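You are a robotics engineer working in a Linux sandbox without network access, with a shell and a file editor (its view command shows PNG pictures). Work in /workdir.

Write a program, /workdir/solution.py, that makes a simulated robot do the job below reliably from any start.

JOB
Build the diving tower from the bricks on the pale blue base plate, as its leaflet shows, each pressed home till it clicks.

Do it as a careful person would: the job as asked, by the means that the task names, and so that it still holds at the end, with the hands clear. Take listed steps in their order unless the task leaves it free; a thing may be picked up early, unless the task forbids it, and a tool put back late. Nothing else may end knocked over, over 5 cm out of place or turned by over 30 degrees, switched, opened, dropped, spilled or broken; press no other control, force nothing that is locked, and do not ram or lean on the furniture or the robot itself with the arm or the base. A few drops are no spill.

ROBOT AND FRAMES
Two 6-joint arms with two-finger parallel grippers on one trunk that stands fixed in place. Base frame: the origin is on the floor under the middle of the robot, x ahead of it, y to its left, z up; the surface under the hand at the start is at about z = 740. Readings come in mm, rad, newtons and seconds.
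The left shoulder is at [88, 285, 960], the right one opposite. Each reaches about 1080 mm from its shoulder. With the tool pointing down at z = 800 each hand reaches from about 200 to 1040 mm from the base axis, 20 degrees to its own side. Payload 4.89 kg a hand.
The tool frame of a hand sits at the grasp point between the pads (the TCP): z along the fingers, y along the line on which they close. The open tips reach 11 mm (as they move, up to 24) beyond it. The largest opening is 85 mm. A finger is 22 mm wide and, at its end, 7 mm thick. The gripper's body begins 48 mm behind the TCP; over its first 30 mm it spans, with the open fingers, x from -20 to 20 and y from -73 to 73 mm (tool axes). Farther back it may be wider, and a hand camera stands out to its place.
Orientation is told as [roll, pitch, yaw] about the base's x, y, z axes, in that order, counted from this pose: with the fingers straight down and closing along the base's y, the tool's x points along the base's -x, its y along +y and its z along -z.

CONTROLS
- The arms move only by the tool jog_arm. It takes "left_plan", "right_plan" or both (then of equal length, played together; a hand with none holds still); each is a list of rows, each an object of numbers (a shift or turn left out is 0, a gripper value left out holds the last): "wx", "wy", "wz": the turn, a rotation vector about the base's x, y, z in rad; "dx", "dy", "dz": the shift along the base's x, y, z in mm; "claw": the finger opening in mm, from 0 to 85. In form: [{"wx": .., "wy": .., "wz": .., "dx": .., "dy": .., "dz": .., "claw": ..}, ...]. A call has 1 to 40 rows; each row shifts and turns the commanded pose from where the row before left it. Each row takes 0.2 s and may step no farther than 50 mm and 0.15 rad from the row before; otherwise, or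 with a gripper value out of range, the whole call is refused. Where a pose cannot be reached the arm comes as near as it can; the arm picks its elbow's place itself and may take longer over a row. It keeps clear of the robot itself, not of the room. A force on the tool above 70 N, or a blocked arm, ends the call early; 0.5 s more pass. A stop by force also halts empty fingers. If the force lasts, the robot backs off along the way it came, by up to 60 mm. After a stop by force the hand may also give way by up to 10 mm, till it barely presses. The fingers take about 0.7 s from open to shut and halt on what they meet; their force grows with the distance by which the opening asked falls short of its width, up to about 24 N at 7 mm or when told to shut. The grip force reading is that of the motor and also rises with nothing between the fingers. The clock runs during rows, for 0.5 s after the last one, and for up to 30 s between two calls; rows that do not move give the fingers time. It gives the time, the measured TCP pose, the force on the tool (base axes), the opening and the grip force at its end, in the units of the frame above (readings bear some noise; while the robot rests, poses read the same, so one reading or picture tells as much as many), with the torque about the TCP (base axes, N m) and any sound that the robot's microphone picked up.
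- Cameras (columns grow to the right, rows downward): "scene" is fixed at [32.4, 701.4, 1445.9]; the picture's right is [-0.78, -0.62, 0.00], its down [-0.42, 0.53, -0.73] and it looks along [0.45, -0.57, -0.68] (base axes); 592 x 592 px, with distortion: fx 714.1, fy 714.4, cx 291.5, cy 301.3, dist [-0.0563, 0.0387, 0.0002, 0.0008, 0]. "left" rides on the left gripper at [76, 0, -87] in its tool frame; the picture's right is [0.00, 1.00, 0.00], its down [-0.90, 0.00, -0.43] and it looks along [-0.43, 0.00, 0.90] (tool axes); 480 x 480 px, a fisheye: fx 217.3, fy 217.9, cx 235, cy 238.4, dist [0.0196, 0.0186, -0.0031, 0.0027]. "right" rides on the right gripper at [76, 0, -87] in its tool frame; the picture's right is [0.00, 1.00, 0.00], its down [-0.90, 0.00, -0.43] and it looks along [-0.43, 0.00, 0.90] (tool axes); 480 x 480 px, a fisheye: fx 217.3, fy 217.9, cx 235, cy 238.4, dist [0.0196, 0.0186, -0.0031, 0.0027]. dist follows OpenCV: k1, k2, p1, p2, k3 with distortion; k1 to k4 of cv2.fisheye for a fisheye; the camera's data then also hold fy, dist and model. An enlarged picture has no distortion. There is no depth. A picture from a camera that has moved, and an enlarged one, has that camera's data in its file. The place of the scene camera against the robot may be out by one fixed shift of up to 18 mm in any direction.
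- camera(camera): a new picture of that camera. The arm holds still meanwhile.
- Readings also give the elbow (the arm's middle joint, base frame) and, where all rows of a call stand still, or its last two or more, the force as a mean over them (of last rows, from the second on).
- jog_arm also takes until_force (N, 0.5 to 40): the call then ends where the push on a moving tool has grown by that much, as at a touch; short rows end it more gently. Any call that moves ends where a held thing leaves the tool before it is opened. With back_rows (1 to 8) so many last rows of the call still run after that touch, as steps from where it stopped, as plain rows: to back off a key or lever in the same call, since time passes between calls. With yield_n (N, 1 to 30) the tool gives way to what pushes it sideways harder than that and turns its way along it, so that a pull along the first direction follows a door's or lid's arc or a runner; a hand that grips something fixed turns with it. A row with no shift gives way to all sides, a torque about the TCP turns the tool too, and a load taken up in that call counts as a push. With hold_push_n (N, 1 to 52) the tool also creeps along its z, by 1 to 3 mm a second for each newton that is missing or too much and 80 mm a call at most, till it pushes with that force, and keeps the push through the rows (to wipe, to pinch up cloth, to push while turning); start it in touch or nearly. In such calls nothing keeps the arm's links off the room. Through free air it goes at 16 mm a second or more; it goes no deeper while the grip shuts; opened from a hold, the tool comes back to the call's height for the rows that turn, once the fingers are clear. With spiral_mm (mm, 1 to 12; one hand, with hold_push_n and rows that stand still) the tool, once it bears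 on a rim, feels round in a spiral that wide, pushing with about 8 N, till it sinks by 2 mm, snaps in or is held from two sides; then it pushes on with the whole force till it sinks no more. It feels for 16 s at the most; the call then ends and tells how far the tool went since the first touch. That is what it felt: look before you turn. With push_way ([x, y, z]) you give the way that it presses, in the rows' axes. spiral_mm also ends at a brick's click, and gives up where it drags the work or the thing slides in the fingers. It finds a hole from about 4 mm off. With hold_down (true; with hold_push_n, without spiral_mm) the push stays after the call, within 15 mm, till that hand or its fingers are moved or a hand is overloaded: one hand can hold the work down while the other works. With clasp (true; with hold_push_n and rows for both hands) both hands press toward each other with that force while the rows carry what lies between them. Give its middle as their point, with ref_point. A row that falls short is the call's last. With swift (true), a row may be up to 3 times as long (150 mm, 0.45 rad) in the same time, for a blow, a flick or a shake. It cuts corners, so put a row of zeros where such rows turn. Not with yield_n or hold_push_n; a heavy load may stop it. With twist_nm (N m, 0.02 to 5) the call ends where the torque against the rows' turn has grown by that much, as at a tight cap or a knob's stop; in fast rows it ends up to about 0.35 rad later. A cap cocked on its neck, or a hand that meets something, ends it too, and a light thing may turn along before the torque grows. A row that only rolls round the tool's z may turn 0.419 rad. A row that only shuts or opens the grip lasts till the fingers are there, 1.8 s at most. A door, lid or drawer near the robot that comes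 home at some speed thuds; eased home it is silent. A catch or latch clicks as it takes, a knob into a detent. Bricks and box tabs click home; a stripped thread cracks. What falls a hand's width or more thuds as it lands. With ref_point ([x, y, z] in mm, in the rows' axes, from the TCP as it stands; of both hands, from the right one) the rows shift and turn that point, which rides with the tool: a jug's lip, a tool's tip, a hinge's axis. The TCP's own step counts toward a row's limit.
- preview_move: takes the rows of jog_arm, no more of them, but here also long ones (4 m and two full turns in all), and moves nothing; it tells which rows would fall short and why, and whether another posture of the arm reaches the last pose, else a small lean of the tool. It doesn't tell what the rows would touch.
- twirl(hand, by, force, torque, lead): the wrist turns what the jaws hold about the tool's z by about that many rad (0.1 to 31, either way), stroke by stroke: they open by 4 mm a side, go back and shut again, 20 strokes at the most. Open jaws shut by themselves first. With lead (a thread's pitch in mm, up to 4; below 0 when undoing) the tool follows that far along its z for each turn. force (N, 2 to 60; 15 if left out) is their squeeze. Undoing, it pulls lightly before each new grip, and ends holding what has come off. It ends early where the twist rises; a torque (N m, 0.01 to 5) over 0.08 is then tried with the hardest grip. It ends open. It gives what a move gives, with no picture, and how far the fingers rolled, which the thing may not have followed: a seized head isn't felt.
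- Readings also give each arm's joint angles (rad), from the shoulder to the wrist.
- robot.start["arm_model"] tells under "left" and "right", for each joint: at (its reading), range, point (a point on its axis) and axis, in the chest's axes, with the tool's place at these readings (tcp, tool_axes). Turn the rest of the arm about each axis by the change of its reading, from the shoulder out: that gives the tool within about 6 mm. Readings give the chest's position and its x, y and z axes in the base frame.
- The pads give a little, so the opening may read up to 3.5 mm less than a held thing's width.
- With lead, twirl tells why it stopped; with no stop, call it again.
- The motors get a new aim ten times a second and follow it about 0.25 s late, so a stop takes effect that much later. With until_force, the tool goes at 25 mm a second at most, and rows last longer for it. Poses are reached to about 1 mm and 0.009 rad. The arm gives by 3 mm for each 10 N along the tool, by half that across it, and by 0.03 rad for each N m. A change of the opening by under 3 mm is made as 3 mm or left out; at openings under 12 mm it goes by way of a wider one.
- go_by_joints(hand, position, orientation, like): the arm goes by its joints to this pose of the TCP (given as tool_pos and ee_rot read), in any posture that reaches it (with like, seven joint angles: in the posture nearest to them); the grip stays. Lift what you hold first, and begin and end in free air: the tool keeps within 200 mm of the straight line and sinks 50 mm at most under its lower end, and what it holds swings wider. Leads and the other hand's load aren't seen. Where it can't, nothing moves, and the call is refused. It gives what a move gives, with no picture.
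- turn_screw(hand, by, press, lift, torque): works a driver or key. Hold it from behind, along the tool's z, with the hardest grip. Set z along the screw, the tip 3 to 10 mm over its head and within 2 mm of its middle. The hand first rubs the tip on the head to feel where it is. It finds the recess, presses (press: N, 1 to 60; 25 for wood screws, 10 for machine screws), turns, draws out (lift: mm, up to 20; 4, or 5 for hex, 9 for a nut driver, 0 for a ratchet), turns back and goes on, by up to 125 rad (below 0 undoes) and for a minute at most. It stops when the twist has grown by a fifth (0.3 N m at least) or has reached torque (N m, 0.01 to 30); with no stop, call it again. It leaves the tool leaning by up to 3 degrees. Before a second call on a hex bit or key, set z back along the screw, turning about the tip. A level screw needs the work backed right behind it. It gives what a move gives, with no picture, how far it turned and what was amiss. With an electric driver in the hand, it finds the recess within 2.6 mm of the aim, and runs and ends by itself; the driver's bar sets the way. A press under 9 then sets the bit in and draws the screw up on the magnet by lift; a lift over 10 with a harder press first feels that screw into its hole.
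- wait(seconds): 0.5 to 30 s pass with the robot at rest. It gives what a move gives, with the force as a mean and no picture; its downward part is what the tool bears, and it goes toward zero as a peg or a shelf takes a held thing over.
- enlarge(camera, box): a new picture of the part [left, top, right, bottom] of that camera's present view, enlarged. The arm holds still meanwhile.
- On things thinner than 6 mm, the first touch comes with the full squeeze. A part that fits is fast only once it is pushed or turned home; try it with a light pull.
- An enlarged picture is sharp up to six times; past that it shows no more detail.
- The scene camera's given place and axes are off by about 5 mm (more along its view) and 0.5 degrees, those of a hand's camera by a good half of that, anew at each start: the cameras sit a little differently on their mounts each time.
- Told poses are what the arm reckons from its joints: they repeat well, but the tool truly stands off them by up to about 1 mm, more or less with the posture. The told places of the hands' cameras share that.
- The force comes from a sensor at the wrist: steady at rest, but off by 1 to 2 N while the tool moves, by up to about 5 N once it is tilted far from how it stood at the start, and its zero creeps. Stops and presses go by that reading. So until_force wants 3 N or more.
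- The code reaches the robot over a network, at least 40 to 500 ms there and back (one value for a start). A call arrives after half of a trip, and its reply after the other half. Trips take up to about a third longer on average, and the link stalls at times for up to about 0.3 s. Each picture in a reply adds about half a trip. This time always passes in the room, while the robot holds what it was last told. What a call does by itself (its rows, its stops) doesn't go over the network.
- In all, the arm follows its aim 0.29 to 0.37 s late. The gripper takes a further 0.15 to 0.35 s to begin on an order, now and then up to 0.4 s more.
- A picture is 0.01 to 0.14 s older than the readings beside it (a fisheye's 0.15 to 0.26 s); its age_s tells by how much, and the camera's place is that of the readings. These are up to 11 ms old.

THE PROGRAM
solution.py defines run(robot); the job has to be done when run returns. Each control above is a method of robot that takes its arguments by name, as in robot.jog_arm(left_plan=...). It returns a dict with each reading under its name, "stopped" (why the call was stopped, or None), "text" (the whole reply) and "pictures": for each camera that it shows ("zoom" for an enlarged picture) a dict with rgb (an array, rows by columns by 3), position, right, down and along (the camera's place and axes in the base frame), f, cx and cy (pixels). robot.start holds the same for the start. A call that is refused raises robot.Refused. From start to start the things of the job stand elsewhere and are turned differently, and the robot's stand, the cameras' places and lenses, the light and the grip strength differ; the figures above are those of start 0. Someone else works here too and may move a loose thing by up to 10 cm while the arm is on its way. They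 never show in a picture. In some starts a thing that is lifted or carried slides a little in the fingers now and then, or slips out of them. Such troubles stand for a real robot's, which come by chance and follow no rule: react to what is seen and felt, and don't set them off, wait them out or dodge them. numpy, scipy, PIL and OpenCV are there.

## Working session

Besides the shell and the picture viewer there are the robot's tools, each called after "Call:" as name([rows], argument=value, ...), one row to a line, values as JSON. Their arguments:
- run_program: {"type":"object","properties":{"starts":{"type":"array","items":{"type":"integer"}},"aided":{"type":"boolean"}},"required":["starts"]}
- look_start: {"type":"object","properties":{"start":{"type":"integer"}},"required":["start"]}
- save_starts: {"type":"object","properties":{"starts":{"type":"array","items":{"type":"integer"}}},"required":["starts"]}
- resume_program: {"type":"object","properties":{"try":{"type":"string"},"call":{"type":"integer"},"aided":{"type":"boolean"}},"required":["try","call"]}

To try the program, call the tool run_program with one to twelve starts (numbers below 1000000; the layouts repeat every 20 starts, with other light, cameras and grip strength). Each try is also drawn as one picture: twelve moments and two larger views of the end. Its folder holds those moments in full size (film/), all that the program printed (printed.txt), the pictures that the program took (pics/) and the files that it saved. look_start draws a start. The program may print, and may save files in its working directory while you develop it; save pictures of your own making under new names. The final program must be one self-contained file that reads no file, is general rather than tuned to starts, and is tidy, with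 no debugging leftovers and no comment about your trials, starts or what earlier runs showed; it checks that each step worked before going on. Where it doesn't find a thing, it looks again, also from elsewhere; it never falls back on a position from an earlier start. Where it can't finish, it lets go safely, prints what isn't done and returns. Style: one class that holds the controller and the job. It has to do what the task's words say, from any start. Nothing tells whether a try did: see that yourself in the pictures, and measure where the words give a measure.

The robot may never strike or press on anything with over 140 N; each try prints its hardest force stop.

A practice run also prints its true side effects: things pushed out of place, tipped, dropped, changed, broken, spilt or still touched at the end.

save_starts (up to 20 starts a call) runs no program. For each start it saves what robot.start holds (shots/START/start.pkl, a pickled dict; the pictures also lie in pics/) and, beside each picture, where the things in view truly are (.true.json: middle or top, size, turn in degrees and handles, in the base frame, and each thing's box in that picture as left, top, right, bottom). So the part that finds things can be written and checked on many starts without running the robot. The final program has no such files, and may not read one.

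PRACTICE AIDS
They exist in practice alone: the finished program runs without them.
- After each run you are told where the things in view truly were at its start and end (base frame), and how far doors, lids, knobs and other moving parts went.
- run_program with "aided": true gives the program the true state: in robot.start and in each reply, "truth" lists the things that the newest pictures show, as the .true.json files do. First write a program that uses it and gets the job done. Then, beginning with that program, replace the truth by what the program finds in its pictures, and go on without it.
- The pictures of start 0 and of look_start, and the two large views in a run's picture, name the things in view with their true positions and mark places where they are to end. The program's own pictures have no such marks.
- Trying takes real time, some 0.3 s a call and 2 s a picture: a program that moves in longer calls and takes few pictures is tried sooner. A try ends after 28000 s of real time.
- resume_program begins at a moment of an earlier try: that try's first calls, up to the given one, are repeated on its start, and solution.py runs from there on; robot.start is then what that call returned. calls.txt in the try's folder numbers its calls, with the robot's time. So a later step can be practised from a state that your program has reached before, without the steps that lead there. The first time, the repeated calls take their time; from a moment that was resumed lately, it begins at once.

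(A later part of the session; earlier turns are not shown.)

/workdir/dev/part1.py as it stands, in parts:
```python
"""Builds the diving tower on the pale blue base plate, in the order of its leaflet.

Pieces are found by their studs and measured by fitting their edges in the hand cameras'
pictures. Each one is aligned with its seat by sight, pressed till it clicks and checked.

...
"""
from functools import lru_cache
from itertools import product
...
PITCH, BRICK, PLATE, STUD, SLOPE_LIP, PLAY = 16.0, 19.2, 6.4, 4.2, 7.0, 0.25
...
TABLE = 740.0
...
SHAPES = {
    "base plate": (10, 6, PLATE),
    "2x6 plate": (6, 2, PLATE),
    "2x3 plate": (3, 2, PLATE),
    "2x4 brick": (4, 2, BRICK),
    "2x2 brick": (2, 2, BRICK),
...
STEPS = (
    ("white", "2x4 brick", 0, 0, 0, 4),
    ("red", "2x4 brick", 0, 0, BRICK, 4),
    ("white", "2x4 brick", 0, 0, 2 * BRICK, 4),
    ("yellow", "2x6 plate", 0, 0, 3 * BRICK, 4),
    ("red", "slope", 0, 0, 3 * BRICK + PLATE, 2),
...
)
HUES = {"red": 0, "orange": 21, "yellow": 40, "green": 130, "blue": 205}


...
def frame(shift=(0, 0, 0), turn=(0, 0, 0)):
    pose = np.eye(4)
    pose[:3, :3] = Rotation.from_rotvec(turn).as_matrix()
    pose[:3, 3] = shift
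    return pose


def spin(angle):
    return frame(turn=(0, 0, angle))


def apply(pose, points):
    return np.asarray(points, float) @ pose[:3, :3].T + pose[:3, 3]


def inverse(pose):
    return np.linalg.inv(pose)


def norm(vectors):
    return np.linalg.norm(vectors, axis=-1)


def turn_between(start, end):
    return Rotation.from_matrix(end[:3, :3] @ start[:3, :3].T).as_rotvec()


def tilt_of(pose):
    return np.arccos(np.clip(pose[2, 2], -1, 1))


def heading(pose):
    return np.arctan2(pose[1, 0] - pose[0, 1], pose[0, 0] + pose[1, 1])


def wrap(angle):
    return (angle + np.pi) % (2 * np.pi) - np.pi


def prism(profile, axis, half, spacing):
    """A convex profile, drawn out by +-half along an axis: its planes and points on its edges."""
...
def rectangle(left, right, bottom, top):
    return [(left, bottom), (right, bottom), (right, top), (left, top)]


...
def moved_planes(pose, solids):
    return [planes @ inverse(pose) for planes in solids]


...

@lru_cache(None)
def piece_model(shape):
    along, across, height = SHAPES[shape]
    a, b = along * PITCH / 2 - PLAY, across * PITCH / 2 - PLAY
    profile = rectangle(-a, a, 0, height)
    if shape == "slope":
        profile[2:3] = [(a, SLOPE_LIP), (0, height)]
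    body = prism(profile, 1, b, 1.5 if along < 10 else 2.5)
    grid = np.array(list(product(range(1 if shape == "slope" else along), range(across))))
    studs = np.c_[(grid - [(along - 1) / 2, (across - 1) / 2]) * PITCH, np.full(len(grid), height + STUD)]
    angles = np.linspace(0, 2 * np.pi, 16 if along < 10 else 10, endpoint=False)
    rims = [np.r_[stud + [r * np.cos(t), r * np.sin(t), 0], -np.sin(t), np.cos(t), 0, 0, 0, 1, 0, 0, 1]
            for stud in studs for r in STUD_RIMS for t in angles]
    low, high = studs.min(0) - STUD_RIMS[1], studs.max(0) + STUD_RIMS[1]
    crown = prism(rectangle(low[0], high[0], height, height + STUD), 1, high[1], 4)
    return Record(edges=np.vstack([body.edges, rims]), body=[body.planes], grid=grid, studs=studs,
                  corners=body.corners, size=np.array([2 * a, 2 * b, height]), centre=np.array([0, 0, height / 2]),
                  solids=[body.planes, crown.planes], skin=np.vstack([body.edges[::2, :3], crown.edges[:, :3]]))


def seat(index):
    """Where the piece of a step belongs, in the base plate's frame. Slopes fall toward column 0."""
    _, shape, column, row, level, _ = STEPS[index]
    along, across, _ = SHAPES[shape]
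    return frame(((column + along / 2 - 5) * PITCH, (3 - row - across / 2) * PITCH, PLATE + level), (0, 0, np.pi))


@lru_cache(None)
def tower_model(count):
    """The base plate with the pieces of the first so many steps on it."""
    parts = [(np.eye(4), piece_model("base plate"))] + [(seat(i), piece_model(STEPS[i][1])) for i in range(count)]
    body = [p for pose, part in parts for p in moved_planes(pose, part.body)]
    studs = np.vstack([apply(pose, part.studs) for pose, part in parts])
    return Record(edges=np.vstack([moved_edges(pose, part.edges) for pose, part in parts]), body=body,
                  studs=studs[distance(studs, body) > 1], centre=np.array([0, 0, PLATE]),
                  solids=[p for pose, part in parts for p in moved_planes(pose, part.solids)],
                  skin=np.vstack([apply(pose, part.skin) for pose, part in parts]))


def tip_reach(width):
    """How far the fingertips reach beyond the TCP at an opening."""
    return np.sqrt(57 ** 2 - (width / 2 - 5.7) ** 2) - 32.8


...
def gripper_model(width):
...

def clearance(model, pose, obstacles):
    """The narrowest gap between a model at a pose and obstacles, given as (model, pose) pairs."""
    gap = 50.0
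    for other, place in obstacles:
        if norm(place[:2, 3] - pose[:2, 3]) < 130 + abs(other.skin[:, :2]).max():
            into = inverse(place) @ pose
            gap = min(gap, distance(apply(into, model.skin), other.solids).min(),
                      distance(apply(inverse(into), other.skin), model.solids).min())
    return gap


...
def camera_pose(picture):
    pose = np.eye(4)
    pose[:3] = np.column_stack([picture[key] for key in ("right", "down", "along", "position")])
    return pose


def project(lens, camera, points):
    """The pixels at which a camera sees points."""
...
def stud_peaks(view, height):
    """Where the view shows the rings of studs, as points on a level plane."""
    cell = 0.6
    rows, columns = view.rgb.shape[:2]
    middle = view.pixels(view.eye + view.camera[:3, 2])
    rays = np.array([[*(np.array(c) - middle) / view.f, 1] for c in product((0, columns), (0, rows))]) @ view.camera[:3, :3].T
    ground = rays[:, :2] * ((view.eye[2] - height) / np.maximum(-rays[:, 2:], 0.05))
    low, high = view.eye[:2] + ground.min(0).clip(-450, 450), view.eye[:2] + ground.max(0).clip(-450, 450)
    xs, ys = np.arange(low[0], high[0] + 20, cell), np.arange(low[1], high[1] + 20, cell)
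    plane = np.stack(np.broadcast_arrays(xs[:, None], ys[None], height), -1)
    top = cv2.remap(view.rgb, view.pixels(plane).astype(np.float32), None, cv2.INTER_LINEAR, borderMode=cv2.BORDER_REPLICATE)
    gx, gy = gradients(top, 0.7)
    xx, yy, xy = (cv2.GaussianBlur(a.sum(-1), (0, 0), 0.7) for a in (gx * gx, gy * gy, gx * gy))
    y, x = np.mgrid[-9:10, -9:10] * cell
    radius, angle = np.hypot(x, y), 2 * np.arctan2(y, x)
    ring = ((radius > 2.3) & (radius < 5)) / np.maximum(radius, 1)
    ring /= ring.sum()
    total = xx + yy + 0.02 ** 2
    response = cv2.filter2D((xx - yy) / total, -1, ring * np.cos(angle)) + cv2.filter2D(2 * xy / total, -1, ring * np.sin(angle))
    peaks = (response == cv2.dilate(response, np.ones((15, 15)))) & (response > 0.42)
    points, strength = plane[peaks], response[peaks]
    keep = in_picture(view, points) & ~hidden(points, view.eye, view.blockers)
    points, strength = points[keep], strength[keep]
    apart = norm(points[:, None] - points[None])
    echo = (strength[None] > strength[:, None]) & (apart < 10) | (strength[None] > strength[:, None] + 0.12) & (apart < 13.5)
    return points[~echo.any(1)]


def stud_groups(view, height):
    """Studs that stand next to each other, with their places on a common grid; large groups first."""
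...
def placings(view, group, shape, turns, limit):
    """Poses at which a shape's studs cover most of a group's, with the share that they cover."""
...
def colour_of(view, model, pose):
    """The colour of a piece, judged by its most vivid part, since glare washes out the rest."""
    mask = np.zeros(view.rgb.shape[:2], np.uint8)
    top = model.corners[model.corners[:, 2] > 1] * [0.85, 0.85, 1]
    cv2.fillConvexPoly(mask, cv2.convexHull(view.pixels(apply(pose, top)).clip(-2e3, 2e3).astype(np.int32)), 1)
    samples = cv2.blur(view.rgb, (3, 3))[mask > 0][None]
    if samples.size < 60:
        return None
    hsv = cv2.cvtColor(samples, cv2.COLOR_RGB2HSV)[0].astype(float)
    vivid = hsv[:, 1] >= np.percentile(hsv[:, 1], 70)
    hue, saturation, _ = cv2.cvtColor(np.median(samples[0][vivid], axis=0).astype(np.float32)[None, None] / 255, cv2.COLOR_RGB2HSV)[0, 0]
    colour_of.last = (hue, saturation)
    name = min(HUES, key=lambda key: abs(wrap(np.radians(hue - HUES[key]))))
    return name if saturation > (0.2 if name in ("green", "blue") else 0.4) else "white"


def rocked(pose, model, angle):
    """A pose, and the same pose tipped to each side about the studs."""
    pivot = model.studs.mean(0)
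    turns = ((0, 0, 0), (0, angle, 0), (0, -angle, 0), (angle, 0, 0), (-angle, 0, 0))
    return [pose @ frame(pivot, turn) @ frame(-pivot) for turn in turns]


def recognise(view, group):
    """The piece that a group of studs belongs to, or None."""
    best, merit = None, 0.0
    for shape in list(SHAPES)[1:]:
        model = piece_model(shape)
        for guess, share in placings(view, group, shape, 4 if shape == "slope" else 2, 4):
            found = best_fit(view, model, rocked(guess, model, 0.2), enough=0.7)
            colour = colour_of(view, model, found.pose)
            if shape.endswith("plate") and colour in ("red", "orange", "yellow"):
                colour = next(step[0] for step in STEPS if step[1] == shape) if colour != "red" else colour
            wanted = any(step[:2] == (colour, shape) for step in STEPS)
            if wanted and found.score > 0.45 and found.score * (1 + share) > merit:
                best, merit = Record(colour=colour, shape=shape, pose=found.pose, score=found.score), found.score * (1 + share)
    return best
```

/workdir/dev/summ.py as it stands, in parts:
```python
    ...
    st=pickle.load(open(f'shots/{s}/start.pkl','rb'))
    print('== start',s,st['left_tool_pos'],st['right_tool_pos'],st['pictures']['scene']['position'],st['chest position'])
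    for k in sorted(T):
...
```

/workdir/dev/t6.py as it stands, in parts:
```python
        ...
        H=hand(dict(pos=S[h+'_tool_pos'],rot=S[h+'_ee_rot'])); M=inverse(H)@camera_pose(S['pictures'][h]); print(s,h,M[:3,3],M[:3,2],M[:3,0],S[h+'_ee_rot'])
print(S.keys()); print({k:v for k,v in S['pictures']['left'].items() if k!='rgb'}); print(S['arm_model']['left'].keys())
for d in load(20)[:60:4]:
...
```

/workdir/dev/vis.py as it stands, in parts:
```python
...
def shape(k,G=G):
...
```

View /workdir/dev/m.png

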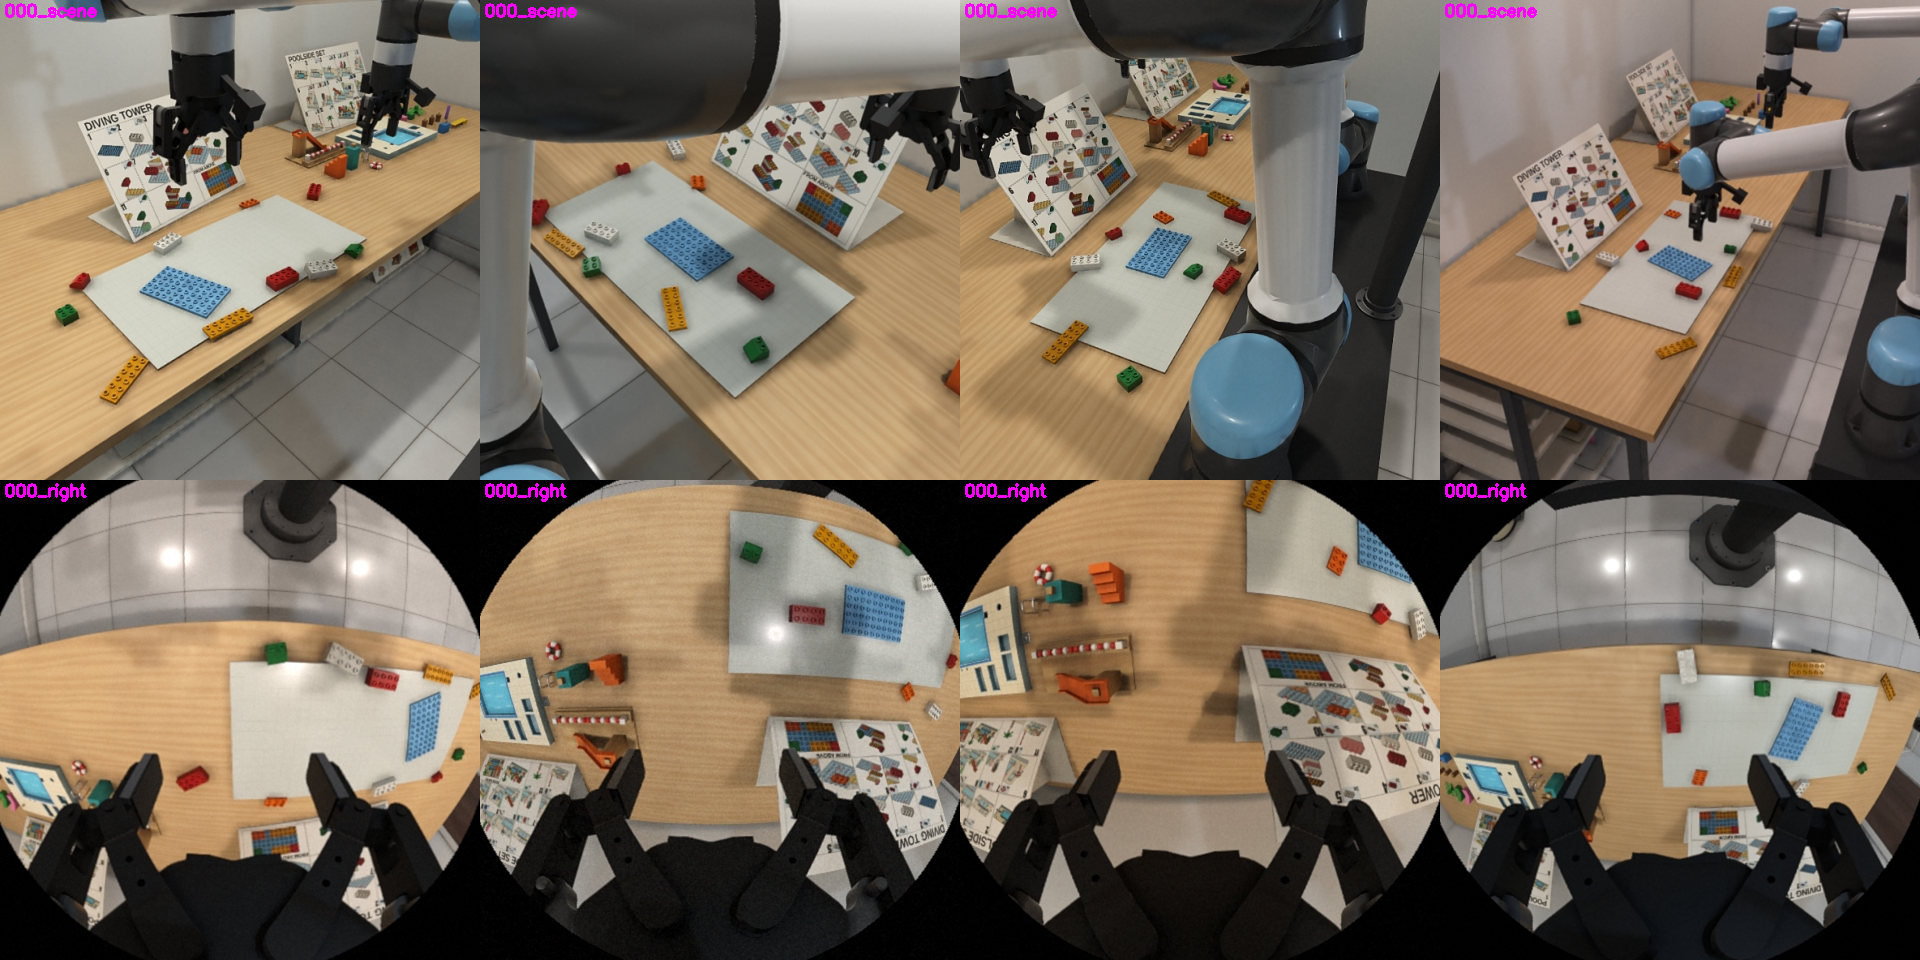

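```bash
cd /workdir/dev; python3 - <<'E'
s=open('part1.py').read()
s=s.replace('HUES = {"red": 0, "orange": 21, "yellow": 40, "green": 130, "blue": 205}\n','''HUES = {"red": 2, "orange": 18, "yellow": 36, "green": 130, "blue": 205}

# The arms: the side each stands on, the wrist's distance from the TCP and its offset from the
# arm's plane, its range from the arm's base, how far the hand may turn, and N per mm of give.
SIDES = {"left": 1, "right": -1}
WRIST, WRIST_OFFSET, NEAR, FAR, TWIST, STIFFNESS = 242.0, 134.0, 305.0, 900.0, 2.8, 2.8
''')
s=s.replace("    colour_of.last = (hue, saturation)\n","")
s=s.replace('''            if shape.endswith("plate") and colour in ("red", "orange", "yellow"):
                colour = next(step[0] for step in STEPS if step[1] == shape) if colour != "red" else colour
''','')
s=s.replace('''def wrap(angle):''','''def lifted(pose, height):
    return frame((0, 0, height)) @ pose


def backed(pose, way):
    return pose @ frame((0, 0, way))


def apart(model, first, second, axes=3):
    """How far a model's corners lie apart at two poses."""
    return norm((apply(first, model.corners) - apply(second, model.corners))[:, :axes]).max()


def wrap(angle):''')
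s=s.replace("apart = norm(points[:, None] - points[None])","span = norm(points[:, None] - points[None])").replace("(apart < 10)","(span < 10)").replace("(apart < 13.5)","(span < 13.5)")
s=s.replace('''def clearance(model, pose, obstacles):''','''@lru_cache(None)
def pad_model():
    """The outline of the open fingers' pads, as the hand's camera sees it."""
    pads = [prism(rectangle(side * 42.55, side * 49.5, -9.5, 26), 0, 9.5, 1) for side in (-1, 1)]
    edges = np.vstack([pad.edges for pad in pads])
    x, y, z = edges[:, :3].T
    outline = (z < -9.4) | (z < 24) & (abs(y) < 43) & (x > 0)
    return Record(edges=edges[outline], body=[pad.planes for pad in pads], studs=(), centre=np.zeros(3))


@lru_cache(None)
def leaflet_model():
    """The room to be kept free for the leaflet, which leans back from its foot."""
    block = prism([(0, 0), (400, 0), (400, 290), (140, 290)], 1, 900, 2000)
    return Record(solids=[block.planes], skin=block.corners)


@lru_cache(None)
def grips(shape):
    """The ways to hold a piece: the hand's pose in the piece's frame, and what speaks against it."""
    length, breadth, height = piece_model(shape).size
    tips = 4.5 if shape == "slope" else 8.0 if height > PLATE else 1.8
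    room = int(length / 2 - 10) // 4
    options = []
    for quarter, shift, lean in product(range(4), range(-4 * room, 4 * room + 1, 4), (0, -0.2, 0.2, -0.38, 0.38)):
        if quarter % 2 == 0 or (shift == 0 and length < 70 and shape != "slope"):
            width = length if quarter % 2 else breadth
            pose = frame((shift, 0, tips + 11 * abs(np.sin(lean)))) @ spin(quarter * np.pi / 2) @ frame(turn=(0, lean, 0))
            options.append(Record(pose=backed(pose, tip_reach(width)), width=width, cost=50 * abs(lean) + 5 * (width > breadth)))
    return options


def symmetries(shape):
    count = {"slope": 1, "2x2 brick": 4}.get(shape, 2)
    return [spin(2 * np.pi * k / count) for k in range(count)]


def bearing_point(index):
    """The middle of the part of a step's piece that has studs under it, in its seat's frame."""
    return np.array([(SHAPES[STEPS[index][1]][0] - STEPS[index][5]) * PITCH / 2, 0, 0])


def cheapest(options, surcharge):
    """The option of the lowest finite cost. The surcharge is slow to reckon, so it is asked only where it matters."""
    best = None
    for option in sorted(options, key=lambda option: option.cost):
        if not option.cost < (best.cost if best else np.inf):
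            break
        option.cost += surcharge(option)
        if option.cost < (best.cost if best else np.inf):
            best = option
    return best


def crowding(gap):
    """What speaks against a narrow gap."""
    return 3 * max(0, 5 - gap) + 0.3 * max(0, 12 - gap) if gap > 0.3 else np.inf


def clearance(model, pose, obstacles):''')
s+='''

def climb_grid(view, model, found, **options):
    """Makes sure that a fit of the base plate isn't off by whole studs."""
    while True:
        shifts = ((PITCH, 0, 0), (-PITCH, 0, 0), (0, PITCH, 0), (0, -PITCH, 0))
        other = best_fit(view, model, [found.pose @ frame(shift) for shift in shifts], reaches=(1, 0.7, 0.5, 0.3), **options)
        if other.score < found.score + 0.01:
            return found
        found = other


def find_plate(view, count):
    """The base plate with so many pieces on it, wherever it stands in a view."""
    model, best = tower_model(count), Record(pose=None, score=0.0)
    for group in stud_groups(view, TABLE + 18)[:2]:
        guesses = [pose for pose, _ in placings(view, group, "base plate", 2, 6)] if len(group.points) > 12 else []
        for turn in (0, np.pi) if guesses and count else (0,) if guesses else ():
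            found = climb_grid(view, model, best_fit(view, model, [pose @ spin(turn) for pose in guesses]))
            if found.score > best.score and colour_of(view, piece_model("base plate"), found.pose) == "blue":
                best = found
    return best
'''
open('part1.py','w').write(s)
E
cat > part2.py <<'E'


# ---------------------------------------------------------------- controller and job

class TowerBuilder:
    """Works with one arm at a time. What goes wrong on the way raises RuntimeError and is tried anew."""

    def __init__(self, robot):
        start = robot.start
        self.robot, self.readings = robot, dict(start)
        self.base = {hand: np.add(start["arm_model"][hand]["point"][0], start["chest position"])[:2] for hand in SIDES}
        self.mount = {hand: inverse(self.pose(hand)) @ camera_pose(start["pictures"][hand]) for hand in SIDES}
        self.mount_score = dict.fromkeys(SIDES, 0.0)
        self.hand, self.parked = "left", set()
        self.plate, self.built = None, 0
        self.loose, self.held, self.offered = [], None, None
        self.clicked, self.setbacks = False, []

    # ---- moving

    def pose(self, hand=None):
        hand = hand or self.hand
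        return frame(self.readings[f"{hand}_tool_pos"], Rotation.from_euler("xyz", self.readings[f"{hand}_ee_rot"]).as_rotvec())

    def width(self):
        return float(np.clip(self.readings[f"{self.hand}_width"], 0, 85))

    def load(self):
        return self.readings[f"{self.hand}_wrist_force"][2]

    def jog(self, rows, **options):
        """Plays rows and tells why they stopped early, if they did."""
        for first in range(0, len(rows), 40):
            reply = self.robot.jog_arm(**{f"{self.hand}_plan": rows[first:first + 40]}, **options)
            self.readings.update(reply)
            self.clicked |= "click" in str(reply.get("heard"))
            if reply["stopped"]:
                return reply["stopped"]
        return None

    def set_opening(self, width):
        self.jog([{"claw": float(np.clip(width, 0, 85))}])

    def rows_through(self, goals, pace):
        rows, last = [], self.pose()
        for goal in goals:
            change = np.r_[goal[:3, 3] - last[:3, 3], turn_between(last, goal)]
            count = int(max(norm(change[:3]) / pace, norm(change[3:]) / 0.003 / pace)) + 1
            rows += [dict(zip(("dx", "dy", "dz", "wx", "wy", "wz"), (change / count).tolist())) for _ in range(count)]
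            last = goal
        return rows

    def move(self, *goals, claw=None, pace=48):
        """Goes straight from pose to pose through free air, and comes to rest."""
        rows = self.rows_through(goals, pace) + [{"dz": 0.0}]
        if claw is not None and abs(claw - self.width()) > 2:
            rows[0]["claw"] = float(min(claw, 85))
        stopped = self.jog(rows)
        if stopped:
            raise RuntimeError(f"the {self.hand} arm was stopped: {stopped}")

    def feel(self, *goals, pace=5):
        """Goes slowly from pose to pose till the hand meets something; tells how far it stayed short."""
        self.jog(self.rows_through(goals, pace) + [{"dz": 0.0}], until_force=4.5)
        return norm(self.pose()[:3, 3] - goals[-1][:3, 3])

    def wrist(self, hand, pose):
        """The wrist's distance from the arm's base, the arm's bearing, and the hand's turn against it."""
        way = apply(pose, (0, 0, WRIST))[:2] - self.base[hand]
        bearing = np.arctan2(way[1], way[0]) + SIDES[hand] * np.arcsin(min(WRIST_OFFSET / norm(way), 1))
        return norm(way), bearing, wrap(heading(pose) - bearing)

    def strain(self, hand, pose):
        """What speaks against a pose for an arm."""
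        radius, _, twist = self.wrist(hand, pose)
        if not NEAR < radius < FAR or abs(twist) > TWIST or tilt_of(pose) > 0.75:
            return np.inf
        return max(0, radius - 760, 380 - radius) / 15 + 3 * max(0, abs(twist) - 1.8)

    def in_range(self, pose, farthest=FAR):
        """The pose, shifted into the range of the arm at work."""
        way = apply(pose, (0, 0, WRIST))[:2] - self.base[self.hand]
        return frame(np.r_[way * (np.clip(norm(way), NEAR, farthest) / norm(way) - 1), 0]) @ pose

    def route(self, goal, level):
        """Poses that lead from over the hand to over the goal, no lower than a level, within the wrist's turn."""
        start = self.pose()
        ends = np.array([np.r_[pose[:2, 3], max(pose[2, 3], level), turn_between(spin(heading(pose)), pose),
                               self.wrist(self.hand, pose)[2]] for pose in (start, goal)])
        change = ends[1] - ends[0]
        count = int(max(norm(change[:3]) / 40, (norm(change[3:]) + norm(change[:2]) / 500) / 0.13)) + 2
        poses = [self.in_range(frame(v[:3], v[3:6])) for v in np.linspace(*ends, count)]
        return [pose @ spin(self.wrist(self.hand, pose)[1] + twist) for pose, twist in zip(poses, np.linspace(*ends[:, 6], count))]

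    def obstacles(self, pose, without=None):
        """What stands about. The leaflet is taken to begin just behind the board, or behind the place worked at."""
        things = [(piece_model(piece.shape), piece.pose) for piece in self.loose if piece is not without]
        if self.plate is not None:
            things += [(piece_model(STEPS[i][1]), self.plate @ seat(i)) for i in range(self.built)]
            things.append((leaflet_model(), frame((max(self.plate[0, 3] + 170, pose[0, 3] + 28), self.plate[1, 3], TABLE))))
        return things

    def gap(self, pose, width, obstacles):
        """The narrowest gap round the hand and what it holds."""
        gap = clearance(gripper_model(round(width)), pose, obstacles)
        return min(gap, clearance(piece_model(self.held.shape), pose @ self.held.pose, obstacles)) if self.held else gap

    def travel(self, goal, claw=None):
        """Goes up, across as low as is safe, and down to the goal."""
        width = max(self.width(), claw or 0)
        obstacles = self.obstacles(max(self.pose(), goal, key=lambda pose: pose[0, 3]))
        for level in np.arange(TABLE + 75, TABLE + 320, 15):
            route = self.route(goal, level)
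            if all(self.gap(pose, width, obstacles) > 15 for pose in route):
                break
        if route[0][2, 3] > self.pose()[2, 3] + 2:
            self.move(route[0], pace=35)
        self.move(*route[1:], claw=claw)
        if norm(self.pose()[:3, 3] - goal[:3, 3]) > 3:
            self.move(goal, pace=25)
        if norm(self.pose()[:3, 3] - goal[:3, 3]) > 6:
            raise RuntimeError(f"the {self.hand} arm fell short of a pose")

    def park(self, hand):
        if hand not in self.parked:
            self.hand = hand
            self.travel(frame((self.base[hand][0] + 420, self.base[hand][1], TABLE + 560)), 85)
            self.parked.add(hand)

    def use(self, hand):
        """Sets an arm to work, with the other one out of its way."""
        self.park("left" if hand == "right" else "right")
        self.parked.discard(hand)
        self.hand = hand

    # ---- seeing

    def look(self, centre, radius):
        """An enlarged view of a place from the hand's camera."""
        hand, lens = self.pose(), self.robot.start["pictures"][self.hand]
        camera = hand @ self.mount[self.hand]
        ring = [(radius * np.cos(t), radius * np.sin(t), 0) for t in np.arange(8) * np.pi / 4]
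        pixels = project(lens, camera, np.add(centre, ring))
        size = np.array(lens["rgb"].shape[1::-1])
        half = np.clip(np.ptp(pixels, axis=0).max() / 2, 25, 150)
        middle = np.clip((pixels.min(0) + pixels.max(0)) / 2, half, size - half)
        box = [int(v) for v in (*(middle - half), *(middle + half))]
        picture = self.robot.enlarge(camera=self.hand, box=box)["pictures"]["zoom"]
        return make_view(picture, camera, moved_planes(hand, gripper_model(round(self.width())).sight))

    def calibrate(self):
        """Finds where the camera truly sits on the hand, from its view of the open fingers."""
        if self.mount_score[self.hand] > 0.8 or self.width() < 83:
            return
        hand = self.pose()
        view = self.look(apply(hand, (0, 0, 5)), 62)
        view.blockers = []
        found = best_fit(view, pad_model(), [hand @ frame(shift) for shift in product((-6, 0, 6), repeat=3)],
                         reaches=(3, 2, 1.5, 1, 0.7, 0.5, 0.4, 0.3), slack=(8, 8, 8, 1e-3, 1e-3, 1e-3))
        if found.score > max(self.mount_score[self.hand], 0.5):
            self.mount[self.hand] = inverse(found.pose) @ hand @ self.mount[self.hand]
            self.mount_score[self.hand] = found.score

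    def note(self, piece):
        """Enters a piece into the list of loose ones, in place of whatever was thought to lie there."""
        def covers(other):
            return norm(apply(other.pose, piece_model(other.shape).centre) - apply(piece.pose, piece_model(piece.shape).centre)) < 22

        if not any(covers(Record(shape=STEPS[i][1], pose=self.plate @ seat(i))) for i in range(self.built)):
            self.loose = [other for other in self.loose if not covers(other)] + [piece]

    def accounted_for(self, point):
        known = [(piece_model(piece.shape), piece.pose) for piece in self.loose] + [(tower_model(self.built), self.plate)]
        return any(norm(apply(pose, model.studs)[:, :2] - point[:2]).min() < 9 for model, pose in known)

    def scan(self, centre, radius):
        """Looks over an area and takes a closer look at all studs in it that aren't accounted for."""
        for group in stud_groups(self.look(centre, radius), TABLE + 22):
            spot = group.points.mean(0)
            if np.mean([self.accounted_for(point) for point in group.points]) > 0.7 or spot[0] > self.plate[0, 3] + 340:
                continue
            view = self.look(spot, 45 + norm(group.points - spot).max() / 2)
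            near = [other for other in stud_groups(view, TABLE + 22) if norm(other.points - spot).min() < 20]
            piece = recognise(view, near[0] if near else group)
            if piece:
                self.note(piece)

    def overlook(self, x, y, turn=0.0, height=290):
        """Brings the nearer arm's camera high over a place."""
        self.use("left" if y >= 0 else "right")
        self.travel(self.in_range(frame((x, y, TABLE + height), (0, 0, turn)), 780), 85)
        self.calibrate()

    def search_plate(self):
        """Finds the base plate, first near where it was or in front of the robot."""
        x, y = (520, 40) if self.plate is None else self.plate[:2, 3]
        for dx, dy in ((0, 0), (180, 0), (0, 200), (0, -200), (180, 200), (180, -200), (-160, 100), (-160, -100)):
            self.overlook(x + dx + 20, y + dy)
            for ahead in (0, 110, -110):
                found = find_plate(self.look((x + dx + ahead, y + dy, TABLE + 15), 170), self.built)
                if found.score > 0.3:
                    found = find_plate(self.look(found.pose[:3, 3], 105), self.built)
                if found.score > 0.55:
                    self.plate = found.pose
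                    return
        raise RuntimeError("the base plate isn't to be seen")

    def missing(self):
        """The colours and shapes that are still needed and not known to lie anywhere."""
        return Counter(step[:2] for step in STEPS[self.built:]) - Counter((piece.colour, piece.shape) for piece in self.loose)

    def survey(self):
        """Looks over the table round the base plate, from one place after another, till all pieces are found."""
        x, y = self.plate[:2, 3]
        for dx, turn, lanes in ((20, 0, (130, 400, -130, -400)), (70, 0.4, (-520, -260, 0, 260, 520)), (-40, -0.4, (400, 130, -130, -400))):
            for dy in lanes:
                if not self.missing():
                    return
                self.overlook(x + dx, y + dy, turn, 260)
                for ahead in (-110, 125):
                    self.scan((x + ahead, y + dy, TABLE + 15), 165)

    def measure(self, piece, pose):
        """The piece's pose, if it is seen about where it is thought to be."""
        model = piece_model(piece.shape)
        view = self.look(apply(pose, model.centre), model.size[0] / 2 + 18)
        found = best_fit(view, model, rocked(pose, model, 0.15), enough=0.72)
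        if found.score < 0.72:
            for group in stud_groups(view, apply(pose, model.studs)[:, 2].mean())[:1]:
                other = recognise(view, group)
                if other and (other.colour, other.shape) == (piece.colour, piece.shape) and other.score > found.score:
                    found = other
        if found.score < 0.45 or colour_of(view, model, found.pose) not in (piece.colour, "white"):
            return None
        return min((found.pose @ turn for turn in symmetries(piece.shape)), key=lambda other: apart(model, other, pose))

    def track(self, piece):
        """Looks whether a loose piece still lies where it did, and tells how far it has moved."""
        before, pose = piece.pose, self.measure(piece, piece.pose)
        if pose is None:
            self.loose = [other for other in self.loose if other is not piece]
            self.search_near(before[:3, 3])
            return np.inf
        piece.pose = pose
        return apart(piece_model(piece.shape), before, pose)

    def search_near(self, place):
        self.travel(self.in_range(frame((*place[:2], TABLE + 240)), 800), 85)
        for dx, dy in ((0, 0), (-70, -80), (-70, 80), (70, -80), (70, 80)):
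            if self.missing():
                self.scan((place[0] + dx, place[1] + dy, TABLE + 15), 125)

    def track_held(self):
        """Measures how the piece sits between the fingers."""
        hand = self.pose()
        pose = self.measure(self.held, hand @ self.held.pose) if self.width() > 15 else None
        if pose is None:
            raise RuntimeError(f"the {self.held.colour} {self.held.shape} isn't seen in the hand")
        self.held.pose = inverse(hand) @ pose

    def track_tower(self, cover=None, thorough=False):
        """Measures the base plate and what is built on it; cover is a piece's shape and pose that hide some of it."""
        model = tower_model(self.built)
        view = self.look(apply(self.plate, seat(min(self.built, len(STEPS) - 1))[:3, 3] * (0.6, 0.6, 0.5)), 85)
        options = dict(slack=(10, 10, 4, 0.015, 0.015, 0.2), blockers=moved_planes(cover[1], piece_model(cover[0]).solids) if cover else ())
        found = fit(view, model, self.plate, **options)
        if thorough or found.score < 0.6:
            shifts = product((-5, 0, 5), (-5, 0, 5), (0,))
            found = best_fit(view, model, [found.pose] + [self.plate @ frame(shift) for shift in shifts], enough=0.65, **options)
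            found = climb_grid(view, model, found, **options)
        if found.score < 0.45:
            self.search_plate()
            raise RuntimeError("the base plate wasn't where it was last seen")
        self.plate = found.pose

    # ---- planning

    def best_setting(self, hand, grip, width, index, obstacles):
        """The best way round to put a piece on its seat, held with the hand at a pose in the piece's frame."""
        options = []
        for turn in symmetries(STEPS[index][1]):
            pose = self.plate @ seat(index) @ turn @ grip
            off_centre = norm(apply(turn @ grip, (0, 0, -tip_reach(width)))[:2] - bearing_point(index)[:2])
            options.append(Record(turn=turn, pose=pose, cost=self.strain(hand, pose) + 0.5 * off_centre))
        gripper = gripper_model(round(width + 4))
        return cheapest(options, lambda option: crowding(min(clearance(gripper, lifted(option.pose, height), obstacles) for height in (0, 20)))
                        if obstacles else 0)

    def choose_end(self):
        """The base plate is the same from both ends; the tower goes to the one that suits the arms."""
        def cost(plate):
            self.plate, total = plate, 0.0
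            for index, step in enumerate(STEPS):
                obstacles = self.obstacles(plate) + [(piece_model(STEPS[i][1]), plate @ seat(i)) for i in range(index)]
                for hand in SIDES:
                    options = [Record(grip=grip, cost=grip.cost) for grip in grips(step[1]) if grip.cost < 10]
                    best = cheapest(options, lambda option: getattr(
                        self.best_setting(hand, option.grip.pose, option.grip.width, index, obstacles), "cost", np.inf))
                    total += min(best.cost, 60) if best else 60
            return total

        self.plate = min((self.plate, self.plate @ spin(np.pi)), key=cost)

    def best_take(self, pieces, onward=True):
        """The best of all ways to pick up one of some pieces. One that leads on to the seat is much preferred."""
        def to_seat(option, obstacles):
            setting = self.best_setting(option.hand, option.grip.pose, option.grip.width, self.built, obstacles) if onward else None
            return min(setting.cost, 80) if setting else 80 + 0.5 * norm(option.grip.pose[:2, 3])

        def surcharge(option):
            obstacles, costs = self.obstacles(option.pose, option.piece), {}
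            for margin in (14, 9, 5):
                gripper = gripper_model(round(option.grip.width + margin))
                above = apply(option.pose, gripper.tips)[:, 2].min() - TABLE
                costs[margin] = crowding(clearance(gripper, option.pose, obstacles)) + 14 - margin + 3 * max(0, -above)
            option.opening = option.grip.width + min(costs, key=costs.get)
            return min(costs.values()) + to_seat(option, self.obstacles(self.plate, option.piece)) - to_seat(option, ())

        options = []
        for piece, hand in product(pieces, SIDES):
            for grip in grips(piece.shape):
                option = Record(piece=piece, hand=hand, grip=grip, pose=piece.pose @ grip.pose)
                failed = sum(20 for tried in self.setbacks if norm(tried[:3, 3] - option.pose[:3, 3]) < 10
                             and abs(tried[:3, 1] @ option.pose[:3, 1]) > 0.9)
                option.cost = grip.cost + self.strain(hand, option.pose) + 3 * (hand != self.hand) + failed
                if np.isfinite(option.cost):
                    option.cost += to_seat(option, ()) + 0.6 * abs(wrap(heading(option.pose) - heading(self.pose(hand))))
                    options.append(option)
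        return cheapest(options, surcharge)

    def plan(self):
        """What to pick up next: the step's piece, or else a neighbour that is in its way."""
        wanted = [piece for piece in self.loose if (piece.colour, piece.shape) == STEPS[self.built][:2]]
        if not wanted:
            raise RuntimeError("no {} {} is to be seen".format(*STEPS[self.built][:2]))
        plan = self.best_take(wanted)
        if plan is None:
            others = [piece for piece in self.loose if piece is not wanted[0]]
            plan = self.best_take(sorted(others, key=lambda piece: norm(piece.pose[:2, 3] - wanted[0].pose[:2, 3]))[:1], False)
        if plan is None:
            raise RuntimeError("the {} {} can't be gripped".format(*STEPS[self.built][:2]))
        return plan

    # ---- handling

    def fetch(self):
        """Goes to the next piece and, if it still lies as the plan has it, picks it up."""
        if STEPS[self.built][:2] not in [(piece.colour, piece.shape) for piece in self.loose]:
            self.survey()
        first = self.plan()
        self.use(first.hand)
        self.travel(backed(first.pose, 65), first.opening)
        if np.isinf(self.track(first.piece)):
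            return
        for other in self.loose:
            if other is not first.piece and clearance(piece_model(first.piece.shape), first.piece.pose, [(piece_model(other.shape), other.pose)]) < 35:
                pose = self.measure(other, other.pose)
                other.pose = other.pose if pose is None else pose
        plan = self.plan()
        if plan.piece is first.piece and plan.hand == first.hand:
            self.travel(backed(plan.pose, 32), plan.opening)
            if self.track(plan.piece) < 4:
                self.take(plan.piece, plan.grip, plan.opening)

    def take(self, piece, grip, opening):
        goal = piece.pose @ grip.pose
        self.setbacks.append(goal)
        short = self.feel(backed(goal, 26), backed(goal, 5))
        short = short + 5 if short > 3 else self.feel(goal, pace=2.5)
        if short > min(0.5 * piece_model(piece.shape).size[2], 7):
            self.move(backed(self.pose(), 40), pace=20)
            raise RuntimeError(f"the fingers met something beside the {piece.colour} {piece.shape}")
        self.set_opening(0)
        if abs(self.width() - grip.width) > 3.5:
            self.set_opening(opening)
            self.move(backed(self.pose(), 40), pace=20)
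            raise RuntimeError(f"the fingers didn't close on the {piece.colour} {piece.shape}")
        self.setbacks.pop()
        self.loose = [other for other in self.loose if other is not piece]
        self.held = Record(colour=piece.colour, shape=piece.shape, pose=inverse(self.pose()) @ piece.pose)
        self.move(lifted(self.pose(), 35), pace=15)
        self.track_held()

    def release(self):
        """Lets go, draws the hand back and gives the piece as it was left."""
        piece = Record(colour=self.held.colour, shape=self.held.shape, pose=self.pose() @ self.held.pose)
        self.set_opening(self.width() + 5)
        self.held = None
        self.move(backed(self.pose(), 12), lifted(backed(self.pose(), 12), 28), pace=14)
        return piece

    def put_aside(self):
        """Lays the held piece on a free spot near the base plate, within easy reach of both arms."""
        model, options = piece_model(self.held.shape), []
        for dx, dy, turn in product(range(-90, 91, 45), range(-240, 241, 40), np.arange(8) * np.pi / 4):
            place = frame((self.plate[0, 3] + dx, self.plate[1, 3] + dy, self.plate[2, 3]), (0, 0, turn))
            pose = place @ inverse(self.held.pose)
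            both = sum(min(self.strain(hand, frame(place[:3, 3])), 40) for hand in SIDES)
            options.append(Record(place=place, pose=pose, cost=self.strain(self.hand, pose) + both + max(0, abs(dy) - 130) / 10))
        obstacles = self.obstacles(self.plate) + [(piece_model("base plate"), self.plate)]
        spot = cheapest(options, lambda option: crowding(self.gap(option.pose, self.width() + 14, obstacles) - 12))
        if spot is None:
            raise RuntimeError("there is no free spot to lay a piece on")
        self.travel(lifted(spot.pose, 35))
        self.feel(lifted(spot.pose, 4))
        self.feel(lifted(spot.pose, -9), pace=2)
        self.note(self.release())

    def press(self, forces):
        """From a touch, pushes down harder and harder till it clicks, then takes the load off."""
        for force in forces:
            if not self.clicked and self.jog([{"dz": -float(np.clip((force - self.load()) / STIFFNESS, 1, 12)) / 3}] * 3 + [{"dz": 0.0}]):
                break
        for _ in range(4):
            if self.load() > 5:
                self.jog([{"dz": (self.load() - 2) / STIFFNESS / 2.4}] * 2)

    def place(self):
        """Lines the held piece up over its seat by sight, and presses it on."""
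        index, model = self.built, piece_model(self.held.shape)
        obstacles = self.obstacles(self.plate)
        setting = self.best_setting(self.hand, inverse(self.held.pose), self.width(), index, obstacles)
        if setting is None or (self.held.colour, self.held.shape) != STEPS[index][:2]:
            return self.put_aside()

        def over_seat(height):
            return lifted(self.plate @ seat(index) @ setting.turn @ inverse(self.held.pose), height)

        def measure(thorough):
            self.track_held()
            self.track_tower((self.held.shape, self.pose() @ self.held.pose), thorough)
            return apart(model, self.pose() @ self.held.pose, over_seat(0) @ self.held.pose, axes=2)

        height = next((h for h in range(25, 130, 10) if self.gap(over_seat(h), self.width(), obstacles) > 12), 130)
        self.travel(over_seat(height))
        if measure(True) > 8:
            return None
        for number in range(5):
            if self.feel(over_seat(self.pose()[2, 3] - over_seat(0)[2, 3]), over_seat(9), pace=10 if number == 0 else 5) > 3:
                self.move(lifted(self.pose(), 20), pace=15)
                raise RuntimeError("the hand met something on its way to the seat")
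            if measure(False) < (0.5 if number < 3 else 1.0):
                break
        self.clicked = False
        self.feel(over_seat(6), over_seat(-1), pace=2)
        tips = apply(over_seat(0), gripper_model(round(self.width())).tips)[:, 2].min()
        on_studs = tips < self.plate[2, 3] + PLATE + STUD + 0.5
        self.press((10,) if on_studs else (24, 36, 48))
        self.offered = self.release()
        return None

    def press_from_above(self):
        """Presses the step's piece home with the shut fingertips."""
        index, options = self.built, []
        model = piece_model(STEPS[index][1])
        top = np.r_[model.studs[0, 0] if STEPS[index][1] == "slope" else bearing_point(index)[0], 0, model.studs[0, 2] + tip_reach(0)]
        for hand, quarter in product(SIDES, range(4)):
            pose = self.plate @ seat(index) @ frame(top) @ spin(quarter * np.pi / 2)
            turn = abs(wrap(heading(pose) - heading(self.pose(hand))))
            options.append(Record(hand=hand, pose=pose, cost=self.strain(hand, pose) + 20 * (hand != self.hand) + turn))
        obstacles = self.obstacles(self.plate)
        best = cheapest(options, lambda option: crowding(clearance(gripper_model(0), option.pose, obstacles)))
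        if best is None:
            raise RuntimeError("the seat is out of reach from above")
        self.use(best.hand)
        self.travel(lifted(best.pose, 25), 0)
        self.feel(lifted(best.pose, 7))
        self.feel(lifted(best.pose, -2), pace=2.5)
        self.press((24, 36, 48, 58))
        self.move(lifted(self.pose(), 15), pace=15)
        self.travel(lifted(best.pose, 45), 40)

    def check_seat(self):
        """Sees whether the piece that was set on sits home; if not, presses it again or takes it for a loose one."""
        piece, model = self.offered, piece_model(self.offered.shape)
        for presses in range(3):
            pose = self.measure(piece, piece.pose)
            if pose is None:
                self.travel(lifted(self.pose(), 50), 60)
                pose = self.measure(piece, piece.pose)
            if pose is None:
                self.offered = None
                self.search_near(piece.pose[:3, 3])
                return
            piece.pose = pose
            self.track_tower((piece.shape, pose))
            home = min((self.plate @ seat(self.built) @ turn for turn in symmetries(piece.shape)), key=lambda other: apart(model, other, pose))
            aside, proud = apart(model, home, pose, axes=2), (apply(pose, model.centre) - apply(home, model.centre))[2]
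            if aside < 2.5 and (self.clicked and proud < 2 or presses == 2 and proud < 0.8):
                print("Step {}: the {} {} is home.".format(self.built + 2, *STEPS[self.built][:2]))
                self.offered, self.built = None, self.built + 1
                return
            if aside > 2.5 or presses == 2:
                break
            self.press_from_above()
        self.offered = None
        self.loose.append(piece)

    # ---- the job

    def recover(self):
        """Finds out what the hand still holds after something went wrong."""
        if self.held and self.width() < 15:
            self.held = None
            self.search_near(self.pose()[:3, 3])

    def advance(self):
        if self.plate is None:
            self.search_plate()
            self.survey()
            self.choose_end()
        elif self.offered:
            self.check_seat()
        elif self.held:
            self.place()
        else:
            self.fetch()

    def build(self):
        rounds, built = 0, 0
        while self.built < len(STEPS) and rounds < 30:
            try:
                self.recover()
                self.advance()
            except (RuntimeError, self.robot.Refused) as trouble:
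                print(f"Trying anew: {trouble}.")
            rounds, built = (rounds + 1, built) if built == self.built else (0, self.built)
        for hand in (self.hand, *SIDES):
            self.park(hand)
        left = ", ".join("{} {}".format(*step[:2]) for step in STEPS[self.built:])
        print(f"Not done; still to be set on: {left}." if left else "The diving tower is built.")


def run(robot):
    TowerBuilder(robot).build()
E
sed -i 's/^from functools import lru_cache/from collections import Counter\nfrom functools import lru_cache/' part1.py
cat > dbg.py <<'E'


# ======== development logging (not part of the final file)
import time as _time, pickle as _pickle
np.set_printoptions(precision=1, suppress=True, linewidth=200)
_D = Record(n=0, views=[], t0=_time.time(), truth=None, last=None)
def _p(pose): return f"{pose[:3,3]} h{np.degrees(heading(pose)):.1f} t{np.degrees(tilt_of(pose)):.1f}"
_jog = TowerBuilder.jog
def _jog2(self, rows, **o):
    r = _jog(self, rows, **o); R = self.readings
    print(f"   jog {R['time']:.0f} {self.hand[0]} n{len(rows)} {o or ''} {_p(self.pose())} F{np.array(R[self.hand+'_wrist_force'])} w{R[self.hand+'_width']}", 'STOP '+str(r) if r else '', 'HEARD '+str(R.pop('heard')) if R.get('heard') else '')
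    return r
TowerBuilder.jog = _jog2
_look = TowerBuilder.look
def _look2(self, c, r):
    v = _look(self, c, r); _D.n += 1; v.n = _D.n; _D.last = v
    return v
TowerBuilder.look = _look2
_mv = make_view
def make_view(picture, camera, blockers=()):
    v = _mv(picture, camera, blockers)
    with open('views.pkl', 'ab') as f:
        _pickle.dump(dict(n=_D.n + 1, jpg=cv2.imencode('.png', picture['rgb'])[1], pic={k: x for k, x in picture.items() if k != 'rgb'}, camera=camera, blockers=blockers), f)
    return v
def _wrap(name, show):
    f = getattr(TowerBuilder, name)
    def g(self, *a, **k):
        t = _time.process_time(); r = f(self, *a, **k)
        s = show(self, r, *a, **k)
        if s: print(f" {name} #{_D.n} ({_time.process_time()-t:.1f}s): {s}")
        return r
    setattr(TowerBuilder, name, g)
_bf = best_fit
def best_fit(view, model, guesses, **o):
    r = _bf(view, model, guesses, **o); view.best = r.score; return r
_fit = fit
def fit(view, model, pose, **o):
    r = _fit(view, model, pose, **o); view.top = max(getattr(view, 'top', 0), r.score); return r
_wrap('calibrate', lambda s, r: f"{s.hand} {s.mount[s.hand][:3,3]} {s.mount_score[s.hand]:.2f}")
_wrap('note', lambda s, r, p: f"{p.colour} {p.shape} {_p(p.pose)} {getattr(p,'score',0):.2f}")
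_wrap('search_plate', lambda s, r: f"{_p(s.plate)} {_D.last.top:.2f}")
_wrap('choose_end', lambda s, r: _p(s.plate))
_wrap('survey', lambda s, r: f"missing {dict(s.missing())} loose {len(s.loose)}")
_wrap('measure', lambda s, r, p, pose: f"{p.colour} {p.shape} {_D.last.top:.2f} " + ('NONE ' + _p(pose) if r is None else f"{_p(r)} moved {apart(piece_model(p.shape), r, pose):.2f}"))
_wrap('track_held', lambda s, r: f"{_p(s.held.pose)}")
def _tt(s, r, cover=None, thorough=False):
    e = ''
    if cover and s.built < len(STEPS):
        m = piece_model(cover[0]); home = min((s.plate @ seat(s.built) @ t for t in symmetries(cover[0])), key=lambda o: apart(m, o, cover[1])); d = inverse(home) @ cover[1]
        e = f" OFF {d[0,3]:.2f} {d[1,3]:.2f} {d[2,3]:.2f} rot {np.degrees(turn_between(np.eye(4), d))} apart {apart(m, home, cover[1], 2):.2f}"
    return f"{_D.last.top:.2f} {_p(s.plate)}{e}"
_wrap('track_tower', _tt)
_wrap('plan', lambda s, r: f"{r.piece.colour} {r.piece.shape} {r.hand} grip {_p(r.grip.pose)} open {r.opening} cost {r.cost:.1f}")
for _n in ('put_aside', 'press_from_above', 'search_near'): _wrap(_n, lambda s, r, *a: 'done')
_wrap('build', lambda s, r: f"real {_time.time()-_D.t0:.0f} sim {s.readings['time']}")
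E
cat > mk.sh <<'E'
#!/bin/bash
cd /workdir/dev; cat part1.py part2.py > sol.py
if [ "$1" = final ]; then cp sol.py ../solution.py; else cat sol.py dbg.py $1 > ../solution.py; fi
python3 -c "import ast;ast.parse(open('/workdir/solution.py').read())"; wc -l ../solution.py
E
chmod +x mk.sh; ./mk.sh
cat > t9.py <<'E'
from sol import *; from truth import things; import pickle,time,sys
def shp(n):
    for k,v in (('base','base plate'),('slope','slope'),('four','2x4 brick'),('six','2x6 plate'),('three','2x3 plate'),('two-by-two','2x2 brick')):
        if k in n: return v
def tp(t): return frame(t['centre'],(0,0,np.radians(t['yaw'])))@frame((0,0,-t['size'][2]/2))
def builder(s):
    b=TowerBuilder(Record(start=pickle.load(open(f'../shots/{s}/start.pkl','rb')))); T=things(s)
    b.plate=tp([t for t in T if 'base' in t['name']][0])
    b.loose=[Record(colour=t['name'].split()[0],shape=shp(t['name']),pose=tp(t)) for t in T if 'two-by' in t['name']]
    return b
if __name__=='__main__':
  for s in map(int,sys.argv[1:]):
    b=builder(s); t=time.time(); b.choose_end(); out=[f'{s} end {np.degrees(heading(b.plate)):.0f} {time.time()-t:.1f}s']; tm=0
    for i in range(10):
        b.built=i; t=time.time(); p=b.plan(); tm=max(tm,time.time()-t); b.hand=p.hand
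        out.append(f"{p.hand[0]}{p.cost:.0f}"+(f"/L{np.degrees(tilt_of(p.grip.pose)):.0f}" if tilt_of(p.grip.pose)>.01 else '')+('/len' if p.grip.width>33 else '')+(f'/m{p.opening-p.grip.width:.0f}' if p.opening-p.grip.width<13 else '')+('' if (p.piece.colour,p.piece.shape)==STEPS[i][:2] else '/OTHER'))
        b.loose=[q for q in b.loose if q is not p.piece]
    print(*out,f'{tm:.1f}s')
E
time python3 t9.py $(seq 0 19)
```

```text
1126 ../solution.py
0 end -29 3.8s l1 l2 l7/len l12 l4 l5/len l21 l3 l2 l4 1.5s
1 end 91 5.4s l0 l2 l3 l12 l2 l7/len l21 r3 r0 r4 2.6s
2 end 177 4.3s l0 r5 l7 l11 l2 l5/len l21 l0 l0 l3 1.3s
3 end 89 4.5s l0 l3 l7/len l11 l4 l8/len l23 l1 r7 r2 2.5s
4 end 91 5.0s l0 l2 l4 l11 l4 l8/len l21 r4 r0 r4 1.7s
5 end -176 4.9s l0 l3 l2 l12 l29/L22 r8/len r21 r1 r9 r5 1.3s
6 end -117 4.4s l0 l3 l5 l12 l3 r9/len l27 l9/m9 l0 l3 0.8s
7 end 81 5.4s l0 l3 l3 l11 l26/m5 l5/len l20 r4 l3 l7 2.0s
8 end -104 5.7s l0 l3 l3 l12 l3 r9/len r20 r1 r0 l8 2.1s
9 end 20 3.3s l1 l3 l15/len l12 l11 r14/len l38 r48/L11/m5 l3 l8 4.5s
10 end -89 4.8s l1 l4 l9/len l12 l4 l8/len l21 l13/m9 l0 r6 2.3s
11 end -74 5.2s l1 l3 l8/len l12 l16/m5 l8/len r24 r22/m5 r1 l9 1.4s
12 end 180 3.7s l3 l2 r6 r12 l29/m5 l9/len r32 r14/m5 r0 r4 0.8s
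13 end 158 3.5s l2 l2 l7 l11 r13 r6/len r21 r0 r0 l7 1.5s
14 end -89 4.7s l0 l2 l3 l12 l2 l8/len l21 r4 l3 l5 2.7s
15 end -90 5.3s l1 l2 l15/m5 l11 l3 l6/len l21 r3 l3 l5 1.9s
16 end -89 5.2s l0 l2 l2 l12 l4 l5/len l21 l0 r4 r2 1.8s
17 end -14 4.0s r3 r2 l13 l12 l11 l6/len l21 r4 l8 l7 2.4s
18 end -80 5.5s l2 l2 r6 r12 r4 r5/len r23 r0 r20/L11 r3 2.2s
19 end 91 5.1s l0 l2 l3 l12 l26/m5 l6/len l24 r4 r0 r2 1.7s
real	2m37.528s
user	2m36.341s
sys	0m0.230s
```

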